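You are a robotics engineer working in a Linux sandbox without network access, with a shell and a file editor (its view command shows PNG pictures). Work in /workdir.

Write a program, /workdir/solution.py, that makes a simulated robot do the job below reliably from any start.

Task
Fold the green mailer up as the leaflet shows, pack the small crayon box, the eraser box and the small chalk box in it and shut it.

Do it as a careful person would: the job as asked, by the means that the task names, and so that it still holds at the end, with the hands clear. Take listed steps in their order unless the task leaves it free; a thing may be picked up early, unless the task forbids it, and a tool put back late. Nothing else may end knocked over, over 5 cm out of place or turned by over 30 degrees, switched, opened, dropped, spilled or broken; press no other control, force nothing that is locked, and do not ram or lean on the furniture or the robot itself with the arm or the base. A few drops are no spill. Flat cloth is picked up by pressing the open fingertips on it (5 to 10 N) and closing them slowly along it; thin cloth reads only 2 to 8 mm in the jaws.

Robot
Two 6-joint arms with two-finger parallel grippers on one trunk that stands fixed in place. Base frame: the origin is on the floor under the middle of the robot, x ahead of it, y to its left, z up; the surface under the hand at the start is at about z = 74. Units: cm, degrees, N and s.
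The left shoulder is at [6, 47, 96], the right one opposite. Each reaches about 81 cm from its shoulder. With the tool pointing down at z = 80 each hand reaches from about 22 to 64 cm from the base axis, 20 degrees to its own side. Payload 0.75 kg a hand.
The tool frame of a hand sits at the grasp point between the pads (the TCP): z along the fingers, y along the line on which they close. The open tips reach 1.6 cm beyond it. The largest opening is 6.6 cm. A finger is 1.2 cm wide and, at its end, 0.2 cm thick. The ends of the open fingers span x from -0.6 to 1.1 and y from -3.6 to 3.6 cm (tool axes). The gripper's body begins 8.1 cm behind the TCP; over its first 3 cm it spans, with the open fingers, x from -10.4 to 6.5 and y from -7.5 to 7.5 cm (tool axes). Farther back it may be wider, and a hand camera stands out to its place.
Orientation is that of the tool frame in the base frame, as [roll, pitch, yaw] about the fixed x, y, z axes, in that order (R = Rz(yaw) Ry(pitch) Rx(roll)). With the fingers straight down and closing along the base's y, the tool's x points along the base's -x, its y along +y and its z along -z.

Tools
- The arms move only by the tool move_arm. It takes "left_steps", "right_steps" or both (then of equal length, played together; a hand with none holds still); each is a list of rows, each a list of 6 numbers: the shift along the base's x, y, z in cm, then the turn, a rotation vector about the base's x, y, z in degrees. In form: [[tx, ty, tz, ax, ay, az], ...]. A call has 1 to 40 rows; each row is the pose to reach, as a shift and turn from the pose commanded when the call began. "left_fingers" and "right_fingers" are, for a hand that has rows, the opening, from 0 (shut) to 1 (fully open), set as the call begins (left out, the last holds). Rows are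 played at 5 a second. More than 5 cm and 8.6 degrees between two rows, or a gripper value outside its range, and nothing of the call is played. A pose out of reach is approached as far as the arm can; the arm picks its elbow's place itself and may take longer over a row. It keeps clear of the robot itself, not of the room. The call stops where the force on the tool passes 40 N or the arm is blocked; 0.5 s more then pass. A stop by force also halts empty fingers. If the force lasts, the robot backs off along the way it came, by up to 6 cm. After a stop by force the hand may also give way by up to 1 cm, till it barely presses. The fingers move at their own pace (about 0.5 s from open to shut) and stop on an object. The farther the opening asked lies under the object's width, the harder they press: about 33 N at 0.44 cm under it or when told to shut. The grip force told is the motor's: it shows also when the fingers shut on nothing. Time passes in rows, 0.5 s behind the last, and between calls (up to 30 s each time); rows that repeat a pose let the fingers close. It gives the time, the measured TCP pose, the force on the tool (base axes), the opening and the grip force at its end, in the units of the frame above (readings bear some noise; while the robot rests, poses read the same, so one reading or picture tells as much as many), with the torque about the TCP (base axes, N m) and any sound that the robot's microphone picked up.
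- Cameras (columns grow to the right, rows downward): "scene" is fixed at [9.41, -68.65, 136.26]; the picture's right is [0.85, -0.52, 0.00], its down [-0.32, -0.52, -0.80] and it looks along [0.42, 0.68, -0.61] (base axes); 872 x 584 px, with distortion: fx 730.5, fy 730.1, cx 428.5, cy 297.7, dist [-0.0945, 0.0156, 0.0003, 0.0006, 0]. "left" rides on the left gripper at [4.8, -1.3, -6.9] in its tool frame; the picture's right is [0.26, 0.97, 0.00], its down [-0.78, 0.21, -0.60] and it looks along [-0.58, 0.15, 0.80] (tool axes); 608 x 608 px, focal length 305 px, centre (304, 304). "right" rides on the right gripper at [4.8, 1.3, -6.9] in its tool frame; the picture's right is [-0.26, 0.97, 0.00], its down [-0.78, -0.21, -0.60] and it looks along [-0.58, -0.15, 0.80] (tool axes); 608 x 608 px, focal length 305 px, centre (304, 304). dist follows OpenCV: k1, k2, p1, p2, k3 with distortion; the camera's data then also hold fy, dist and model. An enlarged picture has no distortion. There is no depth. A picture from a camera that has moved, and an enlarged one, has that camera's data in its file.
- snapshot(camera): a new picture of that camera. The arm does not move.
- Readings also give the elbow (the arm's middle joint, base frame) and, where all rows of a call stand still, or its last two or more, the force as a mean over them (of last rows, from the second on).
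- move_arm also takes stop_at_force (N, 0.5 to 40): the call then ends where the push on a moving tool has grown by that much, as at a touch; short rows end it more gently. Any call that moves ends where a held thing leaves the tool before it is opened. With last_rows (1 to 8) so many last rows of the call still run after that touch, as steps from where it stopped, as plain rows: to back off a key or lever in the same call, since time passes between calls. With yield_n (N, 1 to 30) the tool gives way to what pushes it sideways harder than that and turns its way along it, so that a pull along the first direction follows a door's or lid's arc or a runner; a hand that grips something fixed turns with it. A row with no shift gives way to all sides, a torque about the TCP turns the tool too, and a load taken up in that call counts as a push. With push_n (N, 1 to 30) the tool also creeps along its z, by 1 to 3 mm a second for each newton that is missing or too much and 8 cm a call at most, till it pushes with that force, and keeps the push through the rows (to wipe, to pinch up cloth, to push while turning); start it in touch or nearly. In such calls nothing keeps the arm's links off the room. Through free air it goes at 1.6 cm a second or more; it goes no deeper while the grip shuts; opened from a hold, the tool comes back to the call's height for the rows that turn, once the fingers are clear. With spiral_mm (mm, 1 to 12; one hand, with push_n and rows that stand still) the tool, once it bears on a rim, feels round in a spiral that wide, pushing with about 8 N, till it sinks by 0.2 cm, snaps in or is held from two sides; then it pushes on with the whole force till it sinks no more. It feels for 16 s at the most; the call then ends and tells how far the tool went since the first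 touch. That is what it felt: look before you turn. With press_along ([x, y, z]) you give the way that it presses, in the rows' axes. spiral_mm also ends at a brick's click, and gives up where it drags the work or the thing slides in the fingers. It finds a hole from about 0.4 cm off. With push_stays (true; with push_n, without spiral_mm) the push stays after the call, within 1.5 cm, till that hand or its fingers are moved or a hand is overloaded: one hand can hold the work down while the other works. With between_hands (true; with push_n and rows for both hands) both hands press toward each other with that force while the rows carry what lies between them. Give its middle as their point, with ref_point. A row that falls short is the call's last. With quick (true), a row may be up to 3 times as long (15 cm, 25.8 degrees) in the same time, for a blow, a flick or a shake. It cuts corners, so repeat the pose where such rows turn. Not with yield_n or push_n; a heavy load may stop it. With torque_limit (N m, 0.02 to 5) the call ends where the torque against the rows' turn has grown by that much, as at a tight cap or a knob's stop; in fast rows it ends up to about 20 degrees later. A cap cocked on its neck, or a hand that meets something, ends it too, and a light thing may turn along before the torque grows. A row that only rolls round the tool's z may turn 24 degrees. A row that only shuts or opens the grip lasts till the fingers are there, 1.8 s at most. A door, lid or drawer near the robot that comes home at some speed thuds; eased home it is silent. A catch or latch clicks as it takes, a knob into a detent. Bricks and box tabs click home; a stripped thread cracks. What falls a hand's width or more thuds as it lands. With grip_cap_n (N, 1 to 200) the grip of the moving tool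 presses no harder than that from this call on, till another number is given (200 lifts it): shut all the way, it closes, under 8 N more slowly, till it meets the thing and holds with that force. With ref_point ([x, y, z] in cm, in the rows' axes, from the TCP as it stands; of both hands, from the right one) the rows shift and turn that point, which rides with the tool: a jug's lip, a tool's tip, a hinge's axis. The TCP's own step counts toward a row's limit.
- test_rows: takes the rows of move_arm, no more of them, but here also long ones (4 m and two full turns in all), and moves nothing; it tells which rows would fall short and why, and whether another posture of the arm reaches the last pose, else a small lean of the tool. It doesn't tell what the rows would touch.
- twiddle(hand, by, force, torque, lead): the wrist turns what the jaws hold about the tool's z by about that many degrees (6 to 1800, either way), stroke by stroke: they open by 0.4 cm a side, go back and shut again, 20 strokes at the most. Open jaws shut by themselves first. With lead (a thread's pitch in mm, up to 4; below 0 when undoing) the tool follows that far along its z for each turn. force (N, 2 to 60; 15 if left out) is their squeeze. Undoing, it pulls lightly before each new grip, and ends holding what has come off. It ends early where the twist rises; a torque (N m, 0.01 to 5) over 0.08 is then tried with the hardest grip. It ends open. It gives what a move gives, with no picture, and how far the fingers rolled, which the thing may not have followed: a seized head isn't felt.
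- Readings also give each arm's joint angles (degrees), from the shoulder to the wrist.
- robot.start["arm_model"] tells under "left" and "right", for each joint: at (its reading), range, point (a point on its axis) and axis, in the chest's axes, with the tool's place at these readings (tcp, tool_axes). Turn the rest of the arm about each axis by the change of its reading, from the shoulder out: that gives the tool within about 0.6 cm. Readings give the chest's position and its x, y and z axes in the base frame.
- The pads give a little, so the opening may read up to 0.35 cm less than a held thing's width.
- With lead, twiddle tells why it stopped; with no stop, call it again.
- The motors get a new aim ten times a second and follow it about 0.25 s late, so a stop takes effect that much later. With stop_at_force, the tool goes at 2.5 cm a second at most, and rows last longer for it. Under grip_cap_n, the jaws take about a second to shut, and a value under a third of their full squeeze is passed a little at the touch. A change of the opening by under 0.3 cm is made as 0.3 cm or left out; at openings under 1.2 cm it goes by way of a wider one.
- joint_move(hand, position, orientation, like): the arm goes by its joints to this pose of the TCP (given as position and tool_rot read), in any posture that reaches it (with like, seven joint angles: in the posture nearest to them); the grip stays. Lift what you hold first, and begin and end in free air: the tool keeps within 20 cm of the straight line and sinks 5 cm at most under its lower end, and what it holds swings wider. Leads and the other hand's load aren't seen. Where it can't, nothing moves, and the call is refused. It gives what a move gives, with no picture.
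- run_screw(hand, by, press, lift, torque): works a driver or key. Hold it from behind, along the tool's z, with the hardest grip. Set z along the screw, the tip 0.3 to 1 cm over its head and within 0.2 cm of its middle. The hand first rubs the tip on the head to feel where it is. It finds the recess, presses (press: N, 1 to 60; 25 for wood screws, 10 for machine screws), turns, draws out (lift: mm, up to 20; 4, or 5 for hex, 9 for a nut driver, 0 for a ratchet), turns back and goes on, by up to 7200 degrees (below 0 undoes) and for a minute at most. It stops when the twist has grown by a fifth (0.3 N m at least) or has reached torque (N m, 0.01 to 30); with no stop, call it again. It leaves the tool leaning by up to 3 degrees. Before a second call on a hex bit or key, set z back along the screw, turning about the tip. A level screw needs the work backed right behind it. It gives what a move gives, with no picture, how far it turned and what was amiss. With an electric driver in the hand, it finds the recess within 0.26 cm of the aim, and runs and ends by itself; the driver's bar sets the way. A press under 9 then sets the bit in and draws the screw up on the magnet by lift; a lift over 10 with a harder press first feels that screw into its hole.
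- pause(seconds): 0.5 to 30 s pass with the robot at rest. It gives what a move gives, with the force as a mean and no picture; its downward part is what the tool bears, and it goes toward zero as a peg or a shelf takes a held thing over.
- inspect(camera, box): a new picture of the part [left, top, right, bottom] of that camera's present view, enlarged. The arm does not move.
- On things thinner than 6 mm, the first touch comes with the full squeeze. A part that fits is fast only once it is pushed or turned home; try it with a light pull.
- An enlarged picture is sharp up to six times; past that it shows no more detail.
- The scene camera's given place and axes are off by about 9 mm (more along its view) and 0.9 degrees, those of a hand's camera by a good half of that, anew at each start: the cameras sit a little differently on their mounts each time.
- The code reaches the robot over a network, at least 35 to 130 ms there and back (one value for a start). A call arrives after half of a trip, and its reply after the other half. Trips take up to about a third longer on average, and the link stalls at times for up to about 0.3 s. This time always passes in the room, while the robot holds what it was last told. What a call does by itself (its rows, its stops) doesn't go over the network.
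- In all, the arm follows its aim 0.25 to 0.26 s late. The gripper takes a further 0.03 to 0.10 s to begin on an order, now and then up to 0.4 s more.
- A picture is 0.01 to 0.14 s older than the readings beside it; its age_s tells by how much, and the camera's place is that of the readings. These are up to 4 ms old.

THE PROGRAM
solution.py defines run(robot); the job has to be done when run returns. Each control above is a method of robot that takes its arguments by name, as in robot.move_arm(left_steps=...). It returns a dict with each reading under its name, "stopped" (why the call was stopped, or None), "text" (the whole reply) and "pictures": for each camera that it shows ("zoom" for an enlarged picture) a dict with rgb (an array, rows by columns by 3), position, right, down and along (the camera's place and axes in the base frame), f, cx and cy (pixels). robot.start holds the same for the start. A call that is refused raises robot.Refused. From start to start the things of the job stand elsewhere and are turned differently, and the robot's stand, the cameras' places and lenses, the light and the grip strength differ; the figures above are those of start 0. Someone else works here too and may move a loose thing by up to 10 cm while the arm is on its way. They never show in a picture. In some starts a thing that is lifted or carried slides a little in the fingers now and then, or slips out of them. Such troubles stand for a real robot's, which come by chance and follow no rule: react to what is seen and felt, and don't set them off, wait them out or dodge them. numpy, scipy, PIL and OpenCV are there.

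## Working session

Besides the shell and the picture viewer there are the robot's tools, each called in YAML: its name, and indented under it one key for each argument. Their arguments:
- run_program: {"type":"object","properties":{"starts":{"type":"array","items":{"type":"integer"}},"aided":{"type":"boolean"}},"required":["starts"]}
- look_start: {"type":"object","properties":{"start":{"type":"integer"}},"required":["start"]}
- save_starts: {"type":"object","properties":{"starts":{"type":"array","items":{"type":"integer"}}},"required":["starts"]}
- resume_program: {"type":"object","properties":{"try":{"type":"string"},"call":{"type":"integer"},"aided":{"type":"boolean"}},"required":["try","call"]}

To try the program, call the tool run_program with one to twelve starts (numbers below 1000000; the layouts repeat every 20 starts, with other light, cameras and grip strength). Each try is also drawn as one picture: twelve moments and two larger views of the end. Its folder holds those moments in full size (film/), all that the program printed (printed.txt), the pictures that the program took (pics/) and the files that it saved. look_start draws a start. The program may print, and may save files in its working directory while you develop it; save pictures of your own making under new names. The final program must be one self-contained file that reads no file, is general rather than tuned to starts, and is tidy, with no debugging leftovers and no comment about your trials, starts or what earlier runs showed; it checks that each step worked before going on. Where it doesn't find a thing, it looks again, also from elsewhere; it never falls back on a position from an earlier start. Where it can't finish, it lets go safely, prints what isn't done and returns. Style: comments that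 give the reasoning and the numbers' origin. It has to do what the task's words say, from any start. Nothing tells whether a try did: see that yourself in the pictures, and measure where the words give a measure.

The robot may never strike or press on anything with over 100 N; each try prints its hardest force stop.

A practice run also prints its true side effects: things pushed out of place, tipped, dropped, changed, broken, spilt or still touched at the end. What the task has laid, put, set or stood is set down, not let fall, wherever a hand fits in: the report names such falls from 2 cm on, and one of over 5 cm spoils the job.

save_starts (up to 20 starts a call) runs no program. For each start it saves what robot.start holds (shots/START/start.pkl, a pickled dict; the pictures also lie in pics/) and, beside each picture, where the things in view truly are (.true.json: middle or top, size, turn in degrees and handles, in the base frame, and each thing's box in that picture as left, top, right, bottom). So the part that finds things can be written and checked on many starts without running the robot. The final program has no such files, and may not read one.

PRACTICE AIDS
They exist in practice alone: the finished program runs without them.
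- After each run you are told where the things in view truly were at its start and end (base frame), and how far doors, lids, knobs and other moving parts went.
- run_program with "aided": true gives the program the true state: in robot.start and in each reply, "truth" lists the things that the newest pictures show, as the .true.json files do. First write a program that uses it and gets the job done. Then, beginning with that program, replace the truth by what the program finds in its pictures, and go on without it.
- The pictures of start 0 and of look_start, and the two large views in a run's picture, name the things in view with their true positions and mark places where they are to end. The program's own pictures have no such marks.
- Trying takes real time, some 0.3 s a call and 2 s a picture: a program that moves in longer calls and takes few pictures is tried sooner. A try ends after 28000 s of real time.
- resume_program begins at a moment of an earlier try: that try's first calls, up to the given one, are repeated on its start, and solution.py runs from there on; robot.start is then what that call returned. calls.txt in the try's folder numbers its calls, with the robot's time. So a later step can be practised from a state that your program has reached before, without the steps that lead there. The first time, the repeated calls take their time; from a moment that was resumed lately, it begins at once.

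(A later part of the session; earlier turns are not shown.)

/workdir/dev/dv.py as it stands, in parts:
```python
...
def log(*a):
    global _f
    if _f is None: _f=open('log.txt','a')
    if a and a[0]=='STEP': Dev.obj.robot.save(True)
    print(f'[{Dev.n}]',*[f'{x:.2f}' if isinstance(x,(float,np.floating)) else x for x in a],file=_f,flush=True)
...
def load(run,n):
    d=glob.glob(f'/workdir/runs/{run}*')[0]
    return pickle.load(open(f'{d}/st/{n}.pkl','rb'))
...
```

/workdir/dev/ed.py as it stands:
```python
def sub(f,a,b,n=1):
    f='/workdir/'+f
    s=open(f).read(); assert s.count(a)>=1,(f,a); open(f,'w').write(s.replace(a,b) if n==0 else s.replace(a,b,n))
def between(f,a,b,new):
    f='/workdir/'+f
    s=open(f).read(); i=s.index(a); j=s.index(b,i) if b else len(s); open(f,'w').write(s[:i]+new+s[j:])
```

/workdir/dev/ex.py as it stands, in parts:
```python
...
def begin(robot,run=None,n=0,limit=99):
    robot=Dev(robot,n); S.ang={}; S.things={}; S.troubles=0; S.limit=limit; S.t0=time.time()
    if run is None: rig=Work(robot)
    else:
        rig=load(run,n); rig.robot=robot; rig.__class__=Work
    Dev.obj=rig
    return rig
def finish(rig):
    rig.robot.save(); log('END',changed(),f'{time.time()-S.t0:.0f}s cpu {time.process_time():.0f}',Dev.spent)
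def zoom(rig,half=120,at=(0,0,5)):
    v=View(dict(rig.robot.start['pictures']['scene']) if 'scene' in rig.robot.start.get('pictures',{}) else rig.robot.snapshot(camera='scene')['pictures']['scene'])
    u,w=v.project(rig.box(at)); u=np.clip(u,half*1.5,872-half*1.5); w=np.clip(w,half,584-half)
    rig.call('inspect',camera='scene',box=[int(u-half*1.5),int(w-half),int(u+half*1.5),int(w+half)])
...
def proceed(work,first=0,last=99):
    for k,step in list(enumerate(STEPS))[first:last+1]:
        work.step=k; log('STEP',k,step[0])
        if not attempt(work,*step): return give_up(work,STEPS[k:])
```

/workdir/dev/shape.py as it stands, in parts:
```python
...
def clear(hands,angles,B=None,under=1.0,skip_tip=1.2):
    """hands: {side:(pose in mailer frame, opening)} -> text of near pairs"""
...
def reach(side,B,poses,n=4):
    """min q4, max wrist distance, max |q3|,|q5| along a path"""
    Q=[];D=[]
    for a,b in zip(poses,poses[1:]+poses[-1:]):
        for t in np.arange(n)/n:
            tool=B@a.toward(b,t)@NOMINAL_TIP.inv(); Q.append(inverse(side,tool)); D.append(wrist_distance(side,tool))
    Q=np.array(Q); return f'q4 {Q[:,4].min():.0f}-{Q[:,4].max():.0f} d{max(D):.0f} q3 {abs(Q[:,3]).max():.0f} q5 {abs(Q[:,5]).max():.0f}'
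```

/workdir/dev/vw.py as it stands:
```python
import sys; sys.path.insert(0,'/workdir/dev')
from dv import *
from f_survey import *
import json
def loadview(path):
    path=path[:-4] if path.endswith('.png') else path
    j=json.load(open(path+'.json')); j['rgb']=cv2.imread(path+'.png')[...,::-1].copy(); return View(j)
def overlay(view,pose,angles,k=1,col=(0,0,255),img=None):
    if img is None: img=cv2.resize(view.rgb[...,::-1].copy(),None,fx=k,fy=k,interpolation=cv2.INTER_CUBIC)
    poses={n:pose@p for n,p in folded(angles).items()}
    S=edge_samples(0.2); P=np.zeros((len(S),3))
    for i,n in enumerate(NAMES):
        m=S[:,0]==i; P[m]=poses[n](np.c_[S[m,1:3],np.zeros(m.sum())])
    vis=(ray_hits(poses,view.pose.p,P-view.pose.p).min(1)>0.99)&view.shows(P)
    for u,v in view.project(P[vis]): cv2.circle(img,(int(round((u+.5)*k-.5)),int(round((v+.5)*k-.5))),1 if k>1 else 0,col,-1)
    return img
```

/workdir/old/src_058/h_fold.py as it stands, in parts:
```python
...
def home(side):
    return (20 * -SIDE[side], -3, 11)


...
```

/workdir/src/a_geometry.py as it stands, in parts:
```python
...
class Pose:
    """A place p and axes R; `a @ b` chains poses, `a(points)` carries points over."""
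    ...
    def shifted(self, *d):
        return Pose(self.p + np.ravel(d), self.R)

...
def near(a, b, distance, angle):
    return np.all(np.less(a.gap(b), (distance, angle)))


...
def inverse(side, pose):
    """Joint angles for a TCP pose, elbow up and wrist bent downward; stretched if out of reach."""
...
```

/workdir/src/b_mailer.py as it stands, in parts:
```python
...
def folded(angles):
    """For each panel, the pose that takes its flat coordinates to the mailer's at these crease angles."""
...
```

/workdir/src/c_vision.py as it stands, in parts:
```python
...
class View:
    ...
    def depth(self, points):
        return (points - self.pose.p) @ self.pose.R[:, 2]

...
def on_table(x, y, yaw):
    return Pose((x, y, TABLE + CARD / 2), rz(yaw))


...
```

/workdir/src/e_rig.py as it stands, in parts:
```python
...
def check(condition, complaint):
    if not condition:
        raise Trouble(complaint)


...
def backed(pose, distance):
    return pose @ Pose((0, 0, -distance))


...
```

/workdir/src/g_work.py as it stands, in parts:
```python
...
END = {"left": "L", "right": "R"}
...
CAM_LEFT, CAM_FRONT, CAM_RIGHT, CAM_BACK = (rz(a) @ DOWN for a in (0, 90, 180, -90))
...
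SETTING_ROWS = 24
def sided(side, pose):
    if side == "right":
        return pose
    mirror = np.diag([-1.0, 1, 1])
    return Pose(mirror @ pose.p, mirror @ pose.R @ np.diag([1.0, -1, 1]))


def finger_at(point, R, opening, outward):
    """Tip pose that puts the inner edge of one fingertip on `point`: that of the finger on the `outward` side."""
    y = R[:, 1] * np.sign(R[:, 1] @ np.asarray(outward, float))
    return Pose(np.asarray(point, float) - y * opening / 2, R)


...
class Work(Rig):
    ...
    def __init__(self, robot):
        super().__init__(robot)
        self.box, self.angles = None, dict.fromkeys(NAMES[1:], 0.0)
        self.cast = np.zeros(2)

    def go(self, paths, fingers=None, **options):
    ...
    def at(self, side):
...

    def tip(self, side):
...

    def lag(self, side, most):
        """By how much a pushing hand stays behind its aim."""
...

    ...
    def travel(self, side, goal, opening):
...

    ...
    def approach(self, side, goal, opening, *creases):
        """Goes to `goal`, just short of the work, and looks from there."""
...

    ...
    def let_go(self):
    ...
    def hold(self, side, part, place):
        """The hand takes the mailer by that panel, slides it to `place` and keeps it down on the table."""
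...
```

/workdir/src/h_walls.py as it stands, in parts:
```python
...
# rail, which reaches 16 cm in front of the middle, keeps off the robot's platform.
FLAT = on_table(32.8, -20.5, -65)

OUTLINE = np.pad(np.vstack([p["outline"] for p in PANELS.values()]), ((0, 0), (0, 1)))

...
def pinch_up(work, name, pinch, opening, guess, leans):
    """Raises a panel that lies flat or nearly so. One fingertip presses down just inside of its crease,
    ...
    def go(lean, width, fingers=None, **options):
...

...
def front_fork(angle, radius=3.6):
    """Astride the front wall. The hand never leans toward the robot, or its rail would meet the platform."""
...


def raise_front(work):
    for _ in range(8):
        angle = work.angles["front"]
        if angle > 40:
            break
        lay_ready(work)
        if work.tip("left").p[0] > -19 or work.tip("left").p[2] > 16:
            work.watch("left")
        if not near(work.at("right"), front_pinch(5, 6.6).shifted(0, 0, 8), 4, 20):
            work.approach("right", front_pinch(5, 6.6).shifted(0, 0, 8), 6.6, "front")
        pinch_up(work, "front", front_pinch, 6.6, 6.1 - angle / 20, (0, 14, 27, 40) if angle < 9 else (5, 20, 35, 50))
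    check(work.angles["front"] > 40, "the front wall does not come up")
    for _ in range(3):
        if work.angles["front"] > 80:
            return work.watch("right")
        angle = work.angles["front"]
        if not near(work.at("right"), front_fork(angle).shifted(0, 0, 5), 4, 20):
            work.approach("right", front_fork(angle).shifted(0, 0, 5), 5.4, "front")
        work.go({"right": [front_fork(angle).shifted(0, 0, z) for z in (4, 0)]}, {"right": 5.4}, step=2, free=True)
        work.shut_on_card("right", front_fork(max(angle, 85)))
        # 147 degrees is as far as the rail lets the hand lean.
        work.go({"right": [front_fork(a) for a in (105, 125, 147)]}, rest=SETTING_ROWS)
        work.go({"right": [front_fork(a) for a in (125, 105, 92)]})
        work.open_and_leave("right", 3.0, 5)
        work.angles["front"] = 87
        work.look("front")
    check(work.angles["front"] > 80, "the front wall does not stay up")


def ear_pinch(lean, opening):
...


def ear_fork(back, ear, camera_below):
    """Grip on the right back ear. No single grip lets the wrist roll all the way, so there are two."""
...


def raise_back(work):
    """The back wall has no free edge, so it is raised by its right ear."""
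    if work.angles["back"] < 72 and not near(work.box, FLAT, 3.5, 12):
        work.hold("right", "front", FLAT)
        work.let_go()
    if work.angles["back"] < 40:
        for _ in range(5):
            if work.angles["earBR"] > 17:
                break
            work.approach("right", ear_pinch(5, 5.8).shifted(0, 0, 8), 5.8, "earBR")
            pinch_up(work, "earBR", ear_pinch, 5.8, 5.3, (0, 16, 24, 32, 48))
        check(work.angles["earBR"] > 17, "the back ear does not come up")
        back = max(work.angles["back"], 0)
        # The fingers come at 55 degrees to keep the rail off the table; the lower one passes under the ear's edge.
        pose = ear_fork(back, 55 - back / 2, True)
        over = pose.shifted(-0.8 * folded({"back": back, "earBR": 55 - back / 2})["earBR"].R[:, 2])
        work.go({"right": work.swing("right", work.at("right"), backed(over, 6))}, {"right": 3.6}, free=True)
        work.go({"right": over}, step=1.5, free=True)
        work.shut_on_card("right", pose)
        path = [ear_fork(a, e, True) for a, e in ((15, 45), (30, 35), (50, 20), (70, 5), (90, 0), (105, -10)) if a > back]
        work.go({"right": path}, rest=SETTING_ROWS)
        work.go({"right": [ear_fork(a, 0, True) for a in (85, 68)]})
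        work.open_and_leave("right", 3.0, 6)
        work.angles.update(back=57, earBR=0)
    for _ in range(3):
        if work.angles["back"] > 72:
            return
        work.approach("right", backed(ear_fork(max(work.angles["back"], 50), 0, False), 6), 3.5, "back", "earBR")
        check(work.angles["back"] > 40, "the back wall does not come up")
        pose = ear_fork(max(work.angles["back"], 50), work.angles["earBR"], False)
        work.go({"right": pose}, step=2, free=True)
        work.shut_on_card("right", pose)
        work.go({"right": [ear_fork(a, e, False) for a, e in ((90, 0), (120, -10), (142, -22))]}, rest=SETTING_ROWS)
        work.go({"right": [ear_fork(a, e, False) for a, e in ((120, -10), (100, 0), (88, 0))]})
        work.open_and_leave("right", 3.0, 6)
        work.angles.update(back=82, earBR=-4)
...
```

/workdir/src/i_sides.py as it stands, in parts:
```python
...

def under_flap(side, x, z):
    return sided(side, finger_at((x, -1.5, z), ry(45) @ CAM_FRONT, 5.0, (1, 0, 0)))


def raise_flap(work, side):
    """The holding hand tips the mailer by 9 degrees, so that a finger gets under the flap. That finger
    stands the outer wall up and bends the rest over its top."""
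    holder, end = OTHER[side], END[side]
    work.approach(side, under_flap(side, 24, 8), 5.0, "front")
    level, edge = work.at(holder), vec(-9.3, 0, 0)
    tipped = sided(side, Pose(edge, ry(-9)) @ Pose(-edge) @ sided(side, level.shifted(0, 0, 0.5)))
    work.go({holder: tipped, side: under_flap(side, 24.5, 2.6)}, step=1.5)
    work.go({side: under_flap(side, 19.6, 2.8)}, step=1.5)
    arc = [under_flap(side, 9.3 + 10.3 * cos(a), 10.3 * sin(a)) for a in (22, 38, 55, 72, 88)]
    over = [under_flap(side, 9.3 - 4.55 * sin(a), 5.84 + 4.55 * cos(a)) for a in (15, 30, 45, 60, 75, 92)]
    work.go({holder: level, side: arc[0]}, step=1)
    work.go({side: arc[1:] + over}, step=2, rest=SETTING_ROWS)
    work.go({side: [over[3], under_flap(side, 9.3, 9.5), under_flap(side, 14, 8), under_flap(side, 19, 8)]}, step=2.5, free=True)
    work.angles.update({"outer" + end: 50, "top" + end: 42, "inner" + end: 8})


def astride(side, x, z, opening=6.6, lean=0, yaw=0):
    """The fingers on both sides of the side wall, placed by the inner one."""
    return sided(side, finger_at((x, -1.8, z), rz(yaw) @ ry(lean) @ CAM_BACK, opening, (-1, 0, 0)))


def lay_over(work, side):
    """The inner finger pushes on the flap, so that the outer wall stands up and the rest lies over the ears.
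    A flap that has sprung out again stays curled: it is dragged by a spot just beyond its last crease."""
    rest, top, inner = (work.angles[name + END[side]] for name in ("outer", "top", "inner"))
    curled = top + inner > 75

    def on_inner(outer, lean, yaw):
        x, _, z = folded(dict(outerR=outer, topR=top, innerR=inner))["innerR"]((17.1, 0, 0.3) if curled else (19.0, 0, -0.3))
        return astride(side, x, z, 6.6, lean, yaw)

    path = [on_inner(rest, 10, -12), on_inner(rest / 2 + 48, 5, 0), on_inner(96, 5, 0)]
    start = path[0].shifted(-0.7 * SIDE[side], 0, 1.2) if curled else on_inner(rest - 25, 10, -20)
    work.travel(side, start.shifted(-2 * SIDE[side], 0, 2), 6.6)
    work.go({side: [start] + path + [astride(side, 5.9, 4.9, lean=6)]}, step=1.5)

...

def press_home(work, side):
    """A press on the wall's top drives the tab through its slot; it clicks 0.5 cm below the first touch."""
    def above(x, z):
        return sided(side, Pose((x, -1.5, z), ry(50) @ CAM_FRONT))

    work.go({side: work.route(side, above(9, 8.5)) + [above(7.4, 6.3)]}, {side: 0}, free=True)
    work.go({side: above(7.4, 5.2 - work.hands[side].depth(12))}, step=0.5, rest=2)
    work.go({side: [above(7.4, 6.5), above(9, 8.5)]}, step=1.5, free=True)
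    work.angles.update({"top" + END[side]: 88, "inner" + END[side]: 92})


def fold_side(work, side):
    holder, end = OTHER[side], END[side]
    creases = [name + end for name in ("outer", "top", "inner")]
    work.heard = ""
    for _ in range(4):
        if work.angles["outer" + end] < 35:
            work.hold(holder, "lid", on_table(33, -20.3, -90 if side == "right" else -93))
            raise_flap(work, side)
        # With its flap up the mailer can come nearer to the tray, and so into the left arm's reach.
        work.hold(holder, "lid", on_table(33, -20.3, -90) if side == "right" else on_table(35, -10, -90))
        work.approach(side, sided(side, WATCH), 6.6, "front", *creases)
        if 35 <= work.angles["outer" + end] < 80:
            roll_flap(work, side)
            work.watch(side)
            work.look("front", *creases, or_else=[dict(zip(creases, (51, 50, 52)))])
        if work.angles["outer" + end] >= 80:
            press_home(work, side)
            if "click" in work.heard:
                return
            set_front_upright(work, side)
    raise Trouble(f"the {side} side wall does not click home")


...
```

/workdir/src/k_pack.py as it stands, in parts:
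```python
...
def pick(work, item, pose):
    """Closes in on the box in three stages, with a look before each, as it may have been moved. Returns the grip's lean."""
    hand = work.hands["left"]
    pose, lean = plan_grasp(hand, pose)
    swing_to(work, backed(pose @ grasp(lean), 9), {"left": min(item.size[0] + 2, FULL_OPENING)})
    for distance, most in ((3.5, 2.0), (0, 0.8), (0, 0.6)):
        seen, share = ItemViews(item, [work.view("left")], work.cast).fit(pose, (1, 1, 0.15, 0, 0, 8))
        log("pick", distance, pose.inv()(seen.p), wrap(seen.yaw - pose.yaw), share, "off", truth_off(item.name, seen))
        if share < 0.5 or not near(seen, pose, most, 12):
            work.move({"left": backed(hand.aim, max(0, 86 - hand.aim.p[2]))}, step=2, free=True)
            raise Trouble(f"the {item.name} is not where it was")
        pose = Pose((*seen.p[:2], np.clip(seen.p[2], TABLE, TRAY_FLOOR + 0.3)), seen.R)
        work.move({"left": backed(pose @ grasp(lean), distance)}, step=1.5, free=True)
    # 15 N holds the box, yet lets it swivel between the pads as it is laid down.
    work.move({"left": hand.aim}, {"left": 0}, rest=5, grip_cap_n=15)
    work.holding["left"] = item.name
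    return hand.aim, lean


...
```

```bash
cd /workdir; cat > /tmp/t.py <<'E'
from shape import *
from ex import *
def beside(side,x,z,opening,lean,yaw=0):
    return sided(side, finger_at((x,-1.8,z), rz(yaw)@ry(lean)@CAM_BACK, opening, (1,0,0)))
def Q(side,B,p): return inverse(side,B@p@NOMINAL_TIP.inv())
for side,B in (('right',on_table(33,-20.3,-90)),('right',on_table(33,-20.3,-98)),('right',on_table(33,-20.3,-82)),('left',on_table(35,-10,-90))):
  e=END[side]; print(side,B.yaw, 'watch',Q(side,B,sided(side,WATCH))[3:].round(),'astr',Q(side,B,astride(side,8.45,.9,.85,-5))[3:].round())
  for yaw in (20,10,0,-10,-20):
    P=[beside(side,9.3+4.6*cos(a),4.6*sin(a),4.6,l,y) for a,l,y in ((38,55,yaw),(65,55,yaw),(90,50,yaw),(90,25,yaw/2),(90,3,0))]
    print('  ',yaw,*[Q(side,B,p)[3:].round().astype(int) for p in [backed(P[0],6)]+P])
E
dev/py /tmp/t.py
```

```text
right -90.0 watch [  30.   57. -115.] astr [  -7.   35. -136.]
   20 [ 47  73 116] [ 56  65 111] [ 58  65 114] [ 59  60 119] [ 44  37 155] [   4   37 -146]
   10 [ 53  68 115] [ 65  61 109] [ 67  61 112] [ 68  55 118] [ 46  34 158] [   4   37 -146]
   0 [ 61  64 113] [ 75  57 105] [ 77  57 109] [ 79  51 115] [ 48  32 161] [   4   37 -146]
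   -10 [ 70  59 110] [ 88  55 100] [ 90  54 104] [ 92  47 112] [ 50  29 165] [   4   37 -146]
   -20 [ 82  56 105] [103  54  95] [105  53  99] [108  45 107] [ 52  27 168] [   4   37 -146]
right -98.0 watch [  32.   53. -109.] astr [  -6.   35. -127.]
   20 [ 53  68 114] [ 65  60 107] [ 66  61 110] [ 68  55 117] [ 49  31 160] [   4   36 -136]
   10 [ 60  63 111] [ 75  57 103] [ 77  57 107] [ 79  51 114] [ 51  29 163] [   4   36 -136]
   0 [ 69  59 108] [88 55 98] [ 90  54 102] [ 92  48 110] [ 53  26 166] [   4   36 -136]
   -10 [ 80  56 103] [102  55  92] [105  53  97] [108  45 105] [ 55  24 170] [   4   36 -136]
   -20 [95 54 97] [119  57  86] [123  54  91] [127  44 100] [ 56  21 174] [   4   36 -136]
right -82.0 watch [  28.   61. -119.] astr [  -8.   35. -145.]
   20 [ 42  79 118] [ 49  71 114] [ 51  71 116] [ 51  66 121] [ 39  42 151] [   4   38 -156]
   10 [ 48  74 118] [ 57  66 113] [ 58  66 116] [ 59  60 121] [ 41  39 154] [   4   38 -156]
   0 [ 55  68 117] [ 65  61 111] [ 67  61 114] [ 68  55 119] [ 43  37 157] [   4   38 -156]
   -10 [ 63  63 115] [ 76  57 108] [ 78  57 110] [ 79  51 117] [ 45  34 160] [   4   38 -156]
   -20 [ 72  59 111] [ 89  55 103] [ 91  54 106] [ 93  47 113] [ 47  32 163] [   4   38 -156]
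left -90.0 watch [ 27.  43. -64.] astr [  -2.   74. -117.]
   20 [ 75  55 141] [ 80  51 139] [ 79  50 144] [ 70  47 155] [  26   43 -151] [   2   69 -119]
   10 [ 87  47 137] [ 93  43 135] [ 91  42 140] [ 80  38 153] [  24   40 -145] [   2   69 -119]
   0 [102  40 130] [109  37 128] [106  35 133] [ 92  29 150] [  22   38 -139] [   2   69 -119]
   -10 [122  34 121] [128  32 119] [125  29 123] [109  21 142] [  20   36 -132] [   2   69 -119]
   -20 [148  30 108] [151  29 106] [150  25 109] [137  15 123] [  16   34 -124] [   2   69 -119]
```

```bash
cd /workdir; cp -r src /tmp/src_068; cat > /tmp/t.py <<'E'
from shape import *
from ex import *
def beside(side,x,z,opening,lean,roll):
    return sided(side, finger_at((x,-1.8-roll/35,z), ry(lean)@rz(-roll)@CAM_BACK, opening, (1,0,0)))
def Q(side,B,p): return inverse(side,B@p@NOMINAL_TIP.inv())
for side,B in (('right',on_table(33,-20.3,-90)),('right',on_table(33,-20.3,-86)),('left',on_table(35,-10,-90))):
  e=END[side]; print(side,B.yaw)
  for L,R in ((30,40),(30,45),(28,45)):
    P=[beside(side,*k) for k in ((21,11,6.6,L,R),(18.5,5.2,6.6,L,R),(14.3,4,6.6,L,R),(10.7,5,6.6,L,R),(9.3,5.2,4,16,R/2))]+[astride(side,5.7,4.6,4,3)]
    print('  ',L,R,*[Q(side,B,p)[3:].round().astype(int) for p in P], reach(side,B,P))
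  for p,w,(o,t,i) in zip(P[1:],(6.6,6.6,6.6,4,4),((50,60,4),(51,39,67),(75,39,67),(90,75,10),(90,80,30))):
        A=dict(front=85,back=90,lid=0,earFL=80,earFR=85,earBL=80,earBR=85); A.update({'outer'+e:o,'top'+e:t,'inner'+e:i})
        print('  ',clear({side:(p,w)},A,B), [ (sided(side,p)@Pose((0,s*w/2,0))).p.round(1) for s in (-1,1)])
E
dev/py /tmp/t.py
```

```text
right -90.0
   30 40 [  37   55 -170] [  47   43 -179] [  54   38 -177] [  54   36 -169] [  27   32 -155] [   4   36 -148] q4 32-55 d31 q3 54 q5 179
   30 45 [  37   55 -166] [  47   43 -174] [  54   38 -173] [  54   36 -165] [  27   32 -152] [   4   36 -148] q4 32-55 d31 q3 54 q5 174
   28 45 [  35   54 -163] [  45   42 -171] [  51   37 -169] [  51   35 -161] [  27   32 -152] [   4   36 -148] q4 32-54 d31 q3 51 q5 171
   r REACH d26 q[   7.  140.   45.   42. -171.] [array([14.4,  1.6,  7.4]), array([18.5, -3.1,  5.2])]
   r.f-1-innerR:0.8 r.f-1-wingR:-0.1 r.c-1-wingR:-0.1 r REACH d27 q[  10.  139.   51.   37. -169.] [array([10.2,  1.6,  6.2]), array([14.3, -3.1,  4. ])]
   r.f-1-lid:0.5 r.f-1-wingR:-0.1 r.c-1-lid:0.3 r.c-1-wingR:-0.1 r.f+1-outerR:0.5 r.f+1-topR:0.1 r.f+1-innerR:0.1 r.rail-lid:0.8 r.rail-tuck:0.7 r REACH d27 q[   9.  137.   51.   35. -161.] [array([6.6, 1.6, 7.2]), array([10.7, -3.1,  5. ])]
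   r.f-1-innerR:1.0 r.f+1-earFR:0.8 r.f+1-outerR:0.5 r.f+1-topR:0.5 r.f+1-innerR:0.8 [array([ 5.7, -0.9,  6.2]), array([ 9.3, -2.4,  5.2])]
   r.f-1-innerR:0.8 r.f+1-earFR:0.6 r.f+1-outerR:0.4 r.f+1-topR:0.5 r.cam-lid:0.7 r.cam-tuck:1.0 r.cam-wingR:0.7 [array([ 5.7, -1.8,  4.6]), array([ 9.7, -1.8,  4.4])]
right -86.0
   30 40 [  36   58 -172] [  44   46 -179] [  50   41 -178] [  51   39 -171] [  27   34 -159] [   4   37 -153] q4 34-58 d31 q3 51 q5 179
   30 45 [  36   58 -167] [  44   46 -175] [  50   41 -173] [  51   39 -166] [  27   34 -157] [   4   37 -153] q4 34-58 d31 q3 51 q5 175
   28 45 [  34   57 -165] [  42   44 -172] [  48   39 -169] [  48   38 -162] [  27   34 -157] [   4   37 -153] q4 34-57 d31 q3 48 q5 172
   r REACH d28 q[  10.  136.   42.   44. -172.] [array([14.4,  1.6,  7.4]), array([18.5, -3.1,  5.2])]
   r.f-1-innerR:0.8 r.f-1-wingR:-0.1 r.c-1-wingR:-0.1 r REACH d28 q[  12.  136.   48.   39. -169.] [array([10.2,  1.6,  6.2]), array([14.3, -3.1,  4. ])]
   r.f-1-lid:0.5 r.f-1-wingR:-0.1 r.c-1-lid:0.3 r.c-1-wingR:-0.1 r.f+1-outerR:0.5 r.f+1-topR:0.1 r.f+1-innerR:0.1 r.rail-lid:0.8 r.rail-tuck:0.7 r REACH d29 q[  11.  135.   48.   38. -162.] [array([6.6, 1.6, 7.2]), array([10.7, -3.1,  5. ])]
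   r.f-1-innerR:1.0 r.f+1-earFR:0.8 r.f+1-outerR:0.5 r.f+1-topR:0.5 r.f+1-innerR:0.8 [array([ 5.7, -0.9,  6.2]), array([ 9.3, -2.4,  5.2])]
   r.f-1-innerR:0.8 r.f+1-earFR:0.6 r.f+1-outerR:0.4 r.f+1-topR:0.5 r.cam-lid:0.7 r.cam-tuck:1.0 r.cam-wingR:0.7 [array([ 5.7, -1.8,  4.6]), array([ 9.7, -1.8,  4.4])]
left -90.0
   30 40 [  35   38 -121] [  42   31 -126] [  38   31 -119] [  32   34 -110] [  11   50 -108] [   2   68 -120] q4 31-68 d55 q3 42 q5 126
   30 45 [  36   38 -116] [  42   31 -122] [  38   31 -115] [  32   34 -105] [  11   50 -105] [   2   68 -120] q4 31-68 d55 q3 42 q5 122
   28 45 [  32   39 -112] [  37   32 -116] [  33   32 -110] [  28   36 -101] [  11   50 -105] [   2   68 -120] q4 32-68 d55 q3 37 q5 120
    [array([14.4,  1.6,  7.4]), array([18.5, -3.1,  5.2])]
   l.f+1-innerL:0.8 l.f+1-wingL:-0.1 l.c+1-wingL:-0.1 [array([10.2,  1.6,  6.2]), array([14.3, -3.1,  4. ])]
   l.f-1-outerL:0.5 l.f-1-topL:0.1 l.f-1-innerL:0.1 l.f+1-lid:0.5 l.f+1-wingL:-0.1 l.c+1-lid:0.3 l.c+1-wingL:-0.1 l.rail-lid:0.8 l.rail-tuck:0.7 [array([6.6, 1.6, 7.2]), array([10.7, -3.1,  5. ])]
   l.f-1-earFL:0.8 l.f-1-outerL:0.5 l.f-1-topL:0.5 l.f-1-innerL:0.8 l.f+1-innerL:1.0 [array([ 5.7, -0.9,  6.2]), array([ 9.3, -2.4,  5.2])]
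   l.f-1-earFL:0.4 l.f-1-outerL:0.4 l.f-1-topL:0.5 l.f+1-innerL:0.8 l.cam-lid:0.7 l.cam-tuck:1.0 l.cam-wingL:0.7 [array([ 5.7, -1.8,  4.6]), array([ 9.7, -1.8,  4.4])]
```

```bash
cd /workdir; cat > /tmp/e.py <<'E'
from ed import *
f='src/i_sides.py'
between(f,'def under_flap','def press_home','''def under_flap(side, x, z):
    return sided(side, finger_at((x, -1.5, z), ry(45) @ CAM_FRONT, FULL_OPENING, (1, 0, 0)))


def raise_flap(work, side):
    """The holding hand tips the mailer by 9 degrees, so that a finger gets under the flap. That finger stands
    the outer wall up and bends the rest over its top. It pushes close to the top, so that the first of the two
    creases there takes the fold: only then will the inner wall reach down to its slot."""
    holder, end = OTHER[side], END[side]
    work.approach(side, under_flap(side, 24, 8), FULL_OPENING, "front")
    level, edge = work.at(holder), vec(-9.3, 0, 0)
    tipped = sided(side, Pose(edge, ry(-9)) @ Pose(-edge) @ sided(side, level.shifted(0, 0, 0.5)))
    work.go({holder: tipped, side: under_flap(side, 24.5, 2.6)}, step=1.5)
    work.go({side: under_flap(side, 19.6, 2.8)}, step=1.5)
    arc = [under_flap(side, 9.3 + r * cos(a), r * sin(a)) for a, r in ((22, 10.3), (38, 9.6), (55, 8.9), (72, 8.4), (88, 8.3))]
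    over = [under_flap(side, 9.3 - 2.5 * sin(a), 5.84 + 2.5 * cos(a)) for a in (25, 50, 75, 96)]
    work.go({holder: level, side: arc[0]}, step=1)
    work.go({side: arc[1:] + over}, step=1.5)
    work.go({side: over[-1].shifted(work.lag(side, 0.6) * (1, 0, 1))}, rest=SETTING_ROWS)
    work.go({side: [under_flap(side, *k) for k in ((7.5, 7.6), (9.3, 8.3), (13, 7.5), (19, 8))]}, step=2.5, free=True)
    work.angles.update({"outer" + end: 50, "top" + end: 55, "inner" + end: 8})


def astride(side, x, z, opening=FULL_OPENING, lean=0, roll=0, finger=-1):
    """The fingers on both sides of the side wall, placed by the inner (-1) or the outer (1) one. A hand that
    leans has to roll as well, or its wrist would meet its stop."""
    return sided(side, finger_at((x, -1.8 - (finger > 0) * roll / 18, z), ry(lean) @ rz(-roll) @ CAM_BACK, opening, (finger, 0, 0)))


def lay_over(work, side):
    """The inner finger pushes on the flap, so that the outer wall stands up and the rest lies over the ears."""
    rest, top, inner = (work.angles[name + END[side]] for name in ("outer", "top", "inner"))

    def on_inner(outer, lean, roll):
        x, _, z = folded(dict(outerR=outer, topR=top, innerR=inner))["innerR"]((19.0, 0, -0.3))
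        return astride(side, x, z, lean=lean, roll=roll)

    start = on_inner(rest - 25, 10, 15)
    work.travel(side, start.shifted(-2 * SIDE[side], 0, 2), FULL_OPENING)
    path = [start, on_inner(rest, 10, 10), on_inner(rest / 2 + 48, 5, 0), on_inner(96, 5, 0), astride(side, 5.9, 4.9, lean=6)]
    work.go({side: path}, step=1.5)


def lay_over_curled(work, side):
    """A flap that has sprung out again stays curled, and pressing on it would drag the ears along.
    So the outer finger stands the wall up, while the inner one passes over the flap."""
    x, _, z = folded(dict(outerR=work.angles["outer" + END[side]]))["outerR"]((15.14, 0, 0))
    start, nearly = (astride(side, *k, lean=20, roll=22, finger=1) for k in ((x + 0.9, z - 0.1), (10.7, 5.1)))
    work.travel(side, start.shifted(0, 0, 4), FULL_OPENING)
    work.go({side: [start, nearly]}, step=1)
    work.go({side: astride(side, 9.3, 5.1, 3.9, 14, 14, finger=1)}, {side: 3.9}, step=1)


def clamp(work, side):
    """The jaws press the inner wall against the outer one; both and the ears between them then read 0.85 cm.
    Its tab drags on the bottom and has to rise by 0.4 cm: so they grip low, and rock to lift the inner pad."""
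    hand = work.hands[side]
    for _ in range(4):
        height = 0.9 + np.clip(work.lag(side, 2)[2], -0.5, 0)
        work.go({side: astride(side, 8.45, height, 0.85, -5)}, {side: 0}, step=1, rest=3, grip_cap_n=200)
        if hand.opening > 1.15:
            work.go({side: astride(side, 8.45, 1.0, 0.85, 7)}, step=1, rest=2)
        if not 1.15 < hand.opening < 3:
            break
        work.go({side: astride(side, 8.45, height, 0.85, 0)}, {side: hand.opening + 0.8}, step=1, rest=2)
    return 0.6 < hand.opening <= 1.15


def draw_down(work, side):
    """With a light grip the pads slide down the two walls, and take the inner one along till its tab clicks."""
    hand = work.hands[side]
    work.go({side: astride(side, 8.45, 0.9 - hand.depth(14), 0.85, -5)}, {side: 0}, step=0.5, rest=3, grip_cap_n=10)
    for squeeze in (12, 18):
        if "click" in work.heard:
            return
        work.go({side: astride(side, 8.45, 0.9, 0.85)}, {side: 1.6}, step=1, rest=2)
        work.go({side: astride(side, 8.45, 2.0, 0.85, 4)}, step=1)
        work.go({side: work.at(side)}, {side: 0}, rest=5, grip_cap_n=squeeze)
        work.go({side: astride(side, 8.45, 1.2 - hand.depth(1.4 * squeeze), 0.85, -6)}, step=0.5, rest=2)


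def roll_flap(work, side):
    """The inner finger pushes the inner wall down inside, and the jaws clamp it and draw it home."""
    end, hand = END[side], work.hands[side]
    (lay_over_curled if side in work.curled else lay_over)(work, side)
    work.curled.add(side)
    work.go({side: [astride(side, 5.9, 4.6, 3.9, 3), astride(side, 6.1, 1.6, 3.9)]}, {side: 3.9}, step=1)
    work.go({side: astride(side, 6.9, 0.9, 2.8, -5)}, {side: 2.8}, step=1)
    if clamp(work, side):
        draw_down(work, side)
    work.go({side: work.tip(side)}, {side: hand.opening + 2.2}, step=1, rest=2, grip_cap_n=200)
    work.go({side: [astride(side, 8.3, 8, 0.85), astride(side, 15, 10, 0.85, 10, 20)]}, free=True)
    work.angles.update({"outer" + end: 90, "top" + end: 80, "inner" + end: 100, "earF" + end: 90, "earB" + end: 90})


''')
sub(f,'(51, 50, 52)','(51, 48, 62)')
sub('src/g_work.py','        self.cast = np.zeros(2)\n','        self.cast, self.curled = np.zeros(2), set()\n')
f='src/h_walls.py'
sub(f,'''        if angle > 40:
            break''','''        if angle > 50:
            break''')
sub(f,'''work.approach("right", front_fork(angle).shifted(0, 0, 5), 5.4, "front")''','''work.approach("right", front_fork(angle).shifted(0, 0, 5), 4.5, "front")''')
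sub(f,'''{"right": 5.4}, step=2''','''{"right": 4.5}, step=2''')
f='src/k_pack.py'
sub(f,'if share < 0.5 or not near','if share < 0.3 or not near')
E
dev/py /tmp/e.py; cat dev/ed.py; grep -n "def load" -A12 dev/dv.py; for s in 1 12 3 7 9 11 13; do grep -h "STEP [56]" runs/068_start$s/log.txt | tr '\n' ' '; echo; done
```

```text
def sub(f,a,b,n=1):
    f='/workdir/'+f
    s=open(f).read(); assert s.count(a)>=1,(f,a); open(f,'w').write(s.replace(a,b) if n==0 else s.replace(a,b,n))
def between(f,a,b,new):
    f='/workdir/'+f
    s=open(f).read(); i=s.index(a); j=s.index(b,i) if b else len(s); open(f,'w').write(s[:i]+new+s[j:])
34:def load(run,n):
35-    d=glob.glob(f'/workdir/runs/{run}*')[0]
36-    return pickle.load(open(f'{d}/st/{n}.pkl','rb'))
37-def tangles():
38-    return ' '.join(f"{t['name'].replace('green mailer ','').replace('left','L').replace('right','R')}={t['now']}" for t in Dev.truth or [] if 'now' in t)
39-def tget(name):
40-    for t in Dev.truth or []:
41-        if t['name']==name: return t
[220] STEP 5 roll the right side wall 
[293] STEP 5 roll the right side wall 
[230] STEP 5 roll the right side wall [271] STEP 6 roll the left side wall 
[200] STEP 5 roll the right side wall [240] STEP 6 roll the left side wall 
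[243] STEP 5 roll the right side wall [343] STEP 6 roll the left side wall 
[238] STEP 5 roll the right side wall [282] STEP 6 roll the left side wall 
[242] STEP 5 roll the right side wall [283] STEP 6 roll the left side wall 
```

```bash
cd /workdir; cat > /tmp/e.py <<'E'
from ed import *
f='src/h_walls.py'
between(f,'def raise_back','        check(work.angles["earBR"] > 17','''def approach_ear(work, goal, opening, *creases):
    """The right wrist can only follow the ear while the mailer lies within 6 degrees of TURNED."""
    if not near(work.box, TURNED, 2.5, 6):
        work.hold("right", "front", TURNED)
        work.let_go()
    work.approach("right", goal, opening, *creases)


def raise_back(work):
    """The back wall has no free edge, so it is raised by its right ear."""
    if work.angles["back"] < 40:
        for _ in range(6):
            if work.angles["earBR"] > 17 and near(work.box, TURNED, 3, 9):
                break
            approach_ear(work, ear_pinch(5, 5.8).shifted(0, 0, 8), 5.8, "earBR")
            if work.angles["earBR"] <= 17:
                pinch_up(work, "earBR", ear_pinch, 5.8, 5.3, (0, 16, 24, 32, 48))
''')
sub(f,'''work.approach("right", backed(ear_fork(max''','''approach_ear(work, backed(ear_fork(max''')
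sub(f,'''FLAT = on_table(32.8, -20.5, -65)
''','''FLAT = on_table(32.8, -20.5, -65)
TURNED = on_table(32.8, -20.5, -71)
''')
E
dev/py /tmp/e.py; cat >> dev/ex.py <<'E'
def resume(robot,cands,limit=3):
    """cands: (run, call, first, last); picks the one whose readings match"""
    def miss(c):
        w=load(c[0],c[1]); return sum(np.linalg.norm(w.hands[s].reading.p-robot.start[s+'_position']) for s in SIDE)
    c=min(cands,key=miss); work=begin(robot,c[0],c[1],limit); log('RESUME',c,round(miss(c),2))
    if not hasattr(work,'curled'): work.curled=set(c[4:])
    try: proceed(work,c[2],c[3])
    except SystemExit: pass
    zoom(work,80); finish(work)
E
cat > solution.py <<'E'
import sys; sys.path.insert(0,'/workdir/dev')
from ex import *
def run(robot):
    resume(robot,[('068_start12',293,5,6),('068_start1',220,5,6),('068_start12',349,5,5,'right'),('068_start19',158,2,4)],limit=1)
E
ls runs/068_start12/st | grep -E "^(293|349)"; ls runs/068_start1/st | grep -E "^220"; ls runs/068_start19/st | grep -E "^158"
```

```text
293.pkl
349.pkl
220.pkl
158.pkl
```

resume_program:
  try: "068_start1"
  call: 220
  aided: true

```text
start 1: the program crashed; ended at 431 s after 0 calls; force stops 0; side effects: kit mailer front is still touched; picture: runs/069_start1/film.png
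truly, at the start (base frame, cm): green mailer middle [39.0, -4.9, 74.1], turned -78.0 degrees; small crayon box middle [35.2, 31.2, 75.2], turned 69.0 degrees; green mailer inside top [39.3, -4.9, 74.3], turned -78.0 degrees; eraser box middle [43.1, 27.6, 75.2], turned 69.0 degrees; small chalk box middle [50.4, 24.3, 75.2], turned 69.0 degrees; green mailer front wall middle [31.1, -6.7, 74.1], turned to 0.0 degrees (shut 90.0, open 0.0); green mailer left front ear middle [28.8, 4.3, 74.1], turned to -0.0 degrees (shut 90.0, open 0.0); green mailer right front ear middle [33.7, -17.6, 74.1], turned to -0.0 degrees (shut 90.0, open 0.0); green mailer left outer wall middle [36.3, 7.0, 74.1], turned to -0.0 degrees (shut 90.0, open 0.0); green mailer left wall top middle [35.6, 10.2, 74.1], turned to -0.0 degrees (shut 90.0, open 0.0); supply tray middle [43.1, 27.6, 74.5], turned 66.0 degrees; green mailer right outer wall middle [41.6, -16.9, 74.1], turned to -0.0 degrees (shut 90.0, open 0.0); green mailer back wall middle [46.8, -3.2, 74.1], turned to -0.0 degrees (shut 90.0, open 0.0); green mailer left inner wall middle [34.9, 13.3, 74.1], turned to -0.0 degrees (shut 90.0, open 0.0); green mailer right wall top middle [42.3, -20.1, 74.1], turned to -0.0 degrees (shut 90.0, open 0.0); green mailer left back ear middle [44.2, 7.7, 74.1], turned to 0.0 degrees (shut 90.0, open 0.0)
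truly, at the end (base frame, cm): green mailer middle [32.7, -20.5, 74.2], turned -88.0 degrees; small crayon box middle [35.2, 31.2, 75.2], turned 69.0 degrees; green mailer inside top [33.1, -20.5, 74.3], turned -88.0 degrees; eraser box middle [43.1, 27.6, 75.2], turned 69.0 degrees; small chalk box middle [50.4, 24.3, 75.2], turned 69.0 degrees; green mailer front wall middle [27.2, -20.8, 77.1], turned to 84.0 degrees (shut 90.0, open 0.0); green mailer left front ear middle [29.0, -11.2, 77.2], turned to 77.9 degrees (shut 90.0, open 0.0); green mailer left outer wall middle [32.1, -8.3, 74.2], turned to 0.1 degrees (shut 90.0, open 0.0); green mailer left back ear middle [36.3, -10.9, 77.5], turned to 76.4 degrees (shut 90.0, open 0.0); green mailer back wall middle [38.8, -20.3, 76.9], turned to 69.8 degrees (shut 90.0, open 0.0); green mailer left wall top middle [32.0, -5.1, 74.2], turned to 0.2 degrees (shut 90.0, open 0.0); green mailer right front ear middle [29.8, -30.2, 77.1], turned to 76.7 degrees (shut 90.0, open 0.0); green mailer right lid wing middle [42.0, -30.5, 84.3], turned to 0.3 degrees (shut 90.0, open 0.0); green mailer right inner wall middle [33.5, -39.2, 74.2], turned to -0.0 degrees (shut 90.0, open 0.0); green mailer left inner wall middle [31.9, -1.9, 74.3], turned to -0.1 degrees (shut 90.0, open 0.0); green mailer right wall top middle [33.3, -36.0, 74.2], turned to 0.2 degrees (shut 90.0, open 0.0)
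truly, parts that move: green mailer front wall turns from 90 (shut) to 0 (open) degrees: 0 at the start, 0 to 142.7 on the way, 84 at the end; green mailer left front ear turns from 90 (shut) to 0 (open) degrees: -0 at the start, -13 to 134.8 on the way, 77.9 at the end; green mailer right front ear turns from 90 (shut) to 0 (open) degrees: -0 at the start, -13 to 132.2 on the way, 76.7 at the end; green mailer left outer wall turns from 90 (shut) to 0 (open) degrees: -0 at the start, -0.1 to 0.3 on the way, 0.1 at the end; green mailer left wall top turns from 90 (shut) to 0 (open) degrees: -0 at the start, -0 to 0.5 on the way, 0.2 at the end; green mailer right outer wall turns from 90 (shut) to 0 (open) degrees: -0 at the start, -0 to 1.4 on the way, 0.4 at the end; green mailer back wall turns from 90 (shut) to 0 (open) degrees: -0 at the start, -0.1 to 138.9 on the way, 69.8 at the end; green mailer left inner wall turns from 90 (shut) to 0 (open) degrees: -0 at the start, -0.1 to -0 on the way, -0.1 at the end
Traceback (most recent call last):
  File "solution.py", line 4, in run
    resume(robot,[('068_start12',293,5,6),('068_start1',220,5,6),('068_start12',349,5,5,'right'),('068_start19',158,2,4)],limit=1)
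    ~~~~~~^^^^^^^^^^^^^^^^^^^^^^^^^^^^^^^^^^^^^^^^^^^^^^^^^^^^^^^^^^^^^^^^^^^^^^^^^^^^^^^^^^^^^^^^^^^^^^^^^^^^^^^^^^^^^^^^^^^^^^^^
  File "/workdir/dev/ex.py", line 78, in resume
    c=min(cands,key=miss); work=begin(robot,c[0],c[1],limit); log('RESUME',c,round(miss(c),2))
  File "/workdir/dev/ex.py", line 77, in miss
    w=load(c[0],c[1]); return sum(np.linalg.norm(w.hands[s].reading.p-robot.start[s+'_position']) for s in SIDE)
  File "/workdir/dev/dv.py", line 36, in load
    return pickle.load(open(f'{d}/st/{n}.pkl','rb'))
                       ~~~~^^^^^^^^^^^^^^^^^^^^^^^^
FileNotFoundError: [Errno 2] No such file or directory: '/workdir/runs/068_start19/st/220.pkl'
```

```bash
cd /workdir; sed -i "s|d=glob.glob(f'/workdir/runs/{run}\*')\[0\]|d=sorted(glob.glob(f'/workdir/runs/{run}*'),key=len)[0]|" dev/dv.py; sed -n 34,36p dev/dv.py; sed -i 's/d=$(ls -d $2\*_start${3:-\*} | head -1)/d=$(ls -d $2*_start${3:-*} | head -1)/' dev/lg
```

```text
def load(run,n):
    d=sorted(glob.glob(f'/workdir/runs/{run}*'),key=len)[0]
    return pickle.load(open(f'{d}/st/{n}.pkl','rb'))
```

resume_program:
  try: "068_start1"
  call: 220
  aided: true

```text
start 1: the program ran to its end; ended at 684 s after 127 calls; force stops 2, the hardest at 40 N; side effects: kit mailer lid is still touched; kit mailer left dust is still touched; kit mailer right side is still touched; picture: runs/070_start1/film.png
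truly, at the start (base frame, cm): green mailer middle [39.0, -4.9, 74.1], turned -78.0 degrees; small crayon box middle [35.2, 31.2, 75.2], turned 69.0 degrees; green mailer inside top [39.3, -4.9, 74.3], turned -78.0 degrees; eraser box middle [43.1, 27.6, 75.2], turned 69.0 degrees; small chalk box middle [50.4, 24.3, 75.2], turned 69.0 degrees; green mailer front wall middle [31.1, -6.7, 74.1], turned to 0.0 degrees (shut 90.0, open 0.0); green mailer left front ear middle [28.8, 4.3, 74.1], turned to -0.0 degrees (shut 90.0, open 0.0); green mailer right front ear middle [33.7, -17.6, 74.1], turned to -0.0 degrees (shut 90.0, open 0.0); green mailer left outer wall middle [36.3, 7.0, 74.1], turned to -0.0 degrees (shut 90.0, open 0.0); green mailer left wall top middle [35.6, 10.2, 74.1], turned to -0.0 degrees (shut 90.0, open 0.0); supply tray middle [43.1, 27.6, 74.5], turned 66.0 degrees; green mailer right outer wall middle [41.6, -16.9, 74.1], turned to -0.0 degrees (shut 90.0, open 0.0); green mailer back wall middle [46.8, -3.2, 74.1], turned to -0.0 degrees (shut 90.0, open 0.0); green mailer left inner wall middle [34.9, 13.3, 74.1], turned to -0.0 degrees (shut 90.0, open 0.0); green mailer right wall top middle [42.3, -20.1, 74.1], turned to -0.0 degrees (shut 90.0, open 0.0); green mailer left back ear middle [44.2, 7.7, 74.1], turned to 0.0 degrees (shut 90.0, open 0.0)
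truly, at the end (base frame, cm): green mailer middle [32.6, -20.4, 74.1], turned -90.0 degrees; small crayon box middle [35.2, 31.2, 75.2], turned 69.0 degrees; green mailer inside top [33.0, -20.5, 74.3], turned -90.0 degrees; eraser box middle [43.1, 27.6, 75.2], turned 69.0 degrees; small chalk box middle [50.4, 24.3, 75.2], turned 69.0 degrees; green mailer left lid wing middle [38.2, -10.2, 85.0], turned to 0.2 degrees (shut 90.0, open 0.0); green mailer right wall top middle [32.5, -29.5, 80.2], turned to 39.9 degrees (shut 90.0, open 0.0); green mailer right inner wall middle [32.5, -26.6, 79.5], turned to 70.1 degrees (shut 90.0, open 0.0); green mailer right front ear middle [28.9, -29.3, 77.3], turned to 92.7 degrees (shut 90.0, open 0.0); green mailer right outer wall middle [32.5, -29.7, 77.1], turned to 90.9 degrees (shut 90.0, open 0.0); green mailer left back ear middle [35.8, -10.9, 77.1], turned to 76.2 degrees (shut 90.0, open 0.0); green mailer right back ear middle [35.7, -29.1, 77.1], turned to 98.0 degrees (shut 90.0, open 0.0); green mailer lid middle [38.2, -20.5, 84.9], turned to 5.7 degrees (shut 90.0, open 0.0); green mailer front wall middle [26.8, -20.4, 76.9], turned to 77.2 degrees (shut 90.0, open 0.0); green mailer right lid wing middle [38.2, -30.8, 84.9], turned to -1.4 degrees (shut 90.0, open 0.0); green mailer back wall middle [38.0, -20.5, 77.1], turned to 84.8 degrees (shut 90.0, open 0.0)
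truly, parts that move: green mailer front wall turns from 90 (shut) to 0 (open) degrees: 0 at the start, 0 to 88.2 on the way, 77.2 at the end; green mailer left front ear turns from 90 (shut) to 0 (open) degrees: -0 at the start, -0 to 77.9 on the way, 77.6 at the end; green mailer right front ear turns from 90 (shut) to 0 (open) degrees: -0 at the start, -0 to 93.1 on the way, 92.7 at the end; green mailer left outer wall turns from 90 (shut) to 0 (open) degrees: -0 at the start, -0 to 8.9 on the way, 0.9 at the end; green mailer left wall top turns from 90 (shut) to 0 (open) degrees: -0 at the start, -0 to 0.2 on the way, 0.2 at the end; green mailer right outer wall turns from 90 (shut) to 0 (open) degrees: -0 at the start, -0 to 91 on the way, 90.9 at the end; green mailer back wall turns from 90 (shut) to 0 (open) degrees: -0 at the start, -0 to 91.8 on the way, 84.8 at the end; green mailer left inner wall turns from 90 (shut) to 0 (open) degrees: -0 at the start, -0.1 to -0 on the way, -0.1 at the end
Trouble at 'roll the right side wall': stopped in row 11 (right hand): the force on the tool passed its limit at 40 N (the readings are from after the stop); the commanded pose is now the measured one
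Trouble at 'roll the right side wall': stopped in row 12 (right hand): the force on the tool passed its limit at 40 N (the readings are from after the stop); the commanded pose is now the measured one
```

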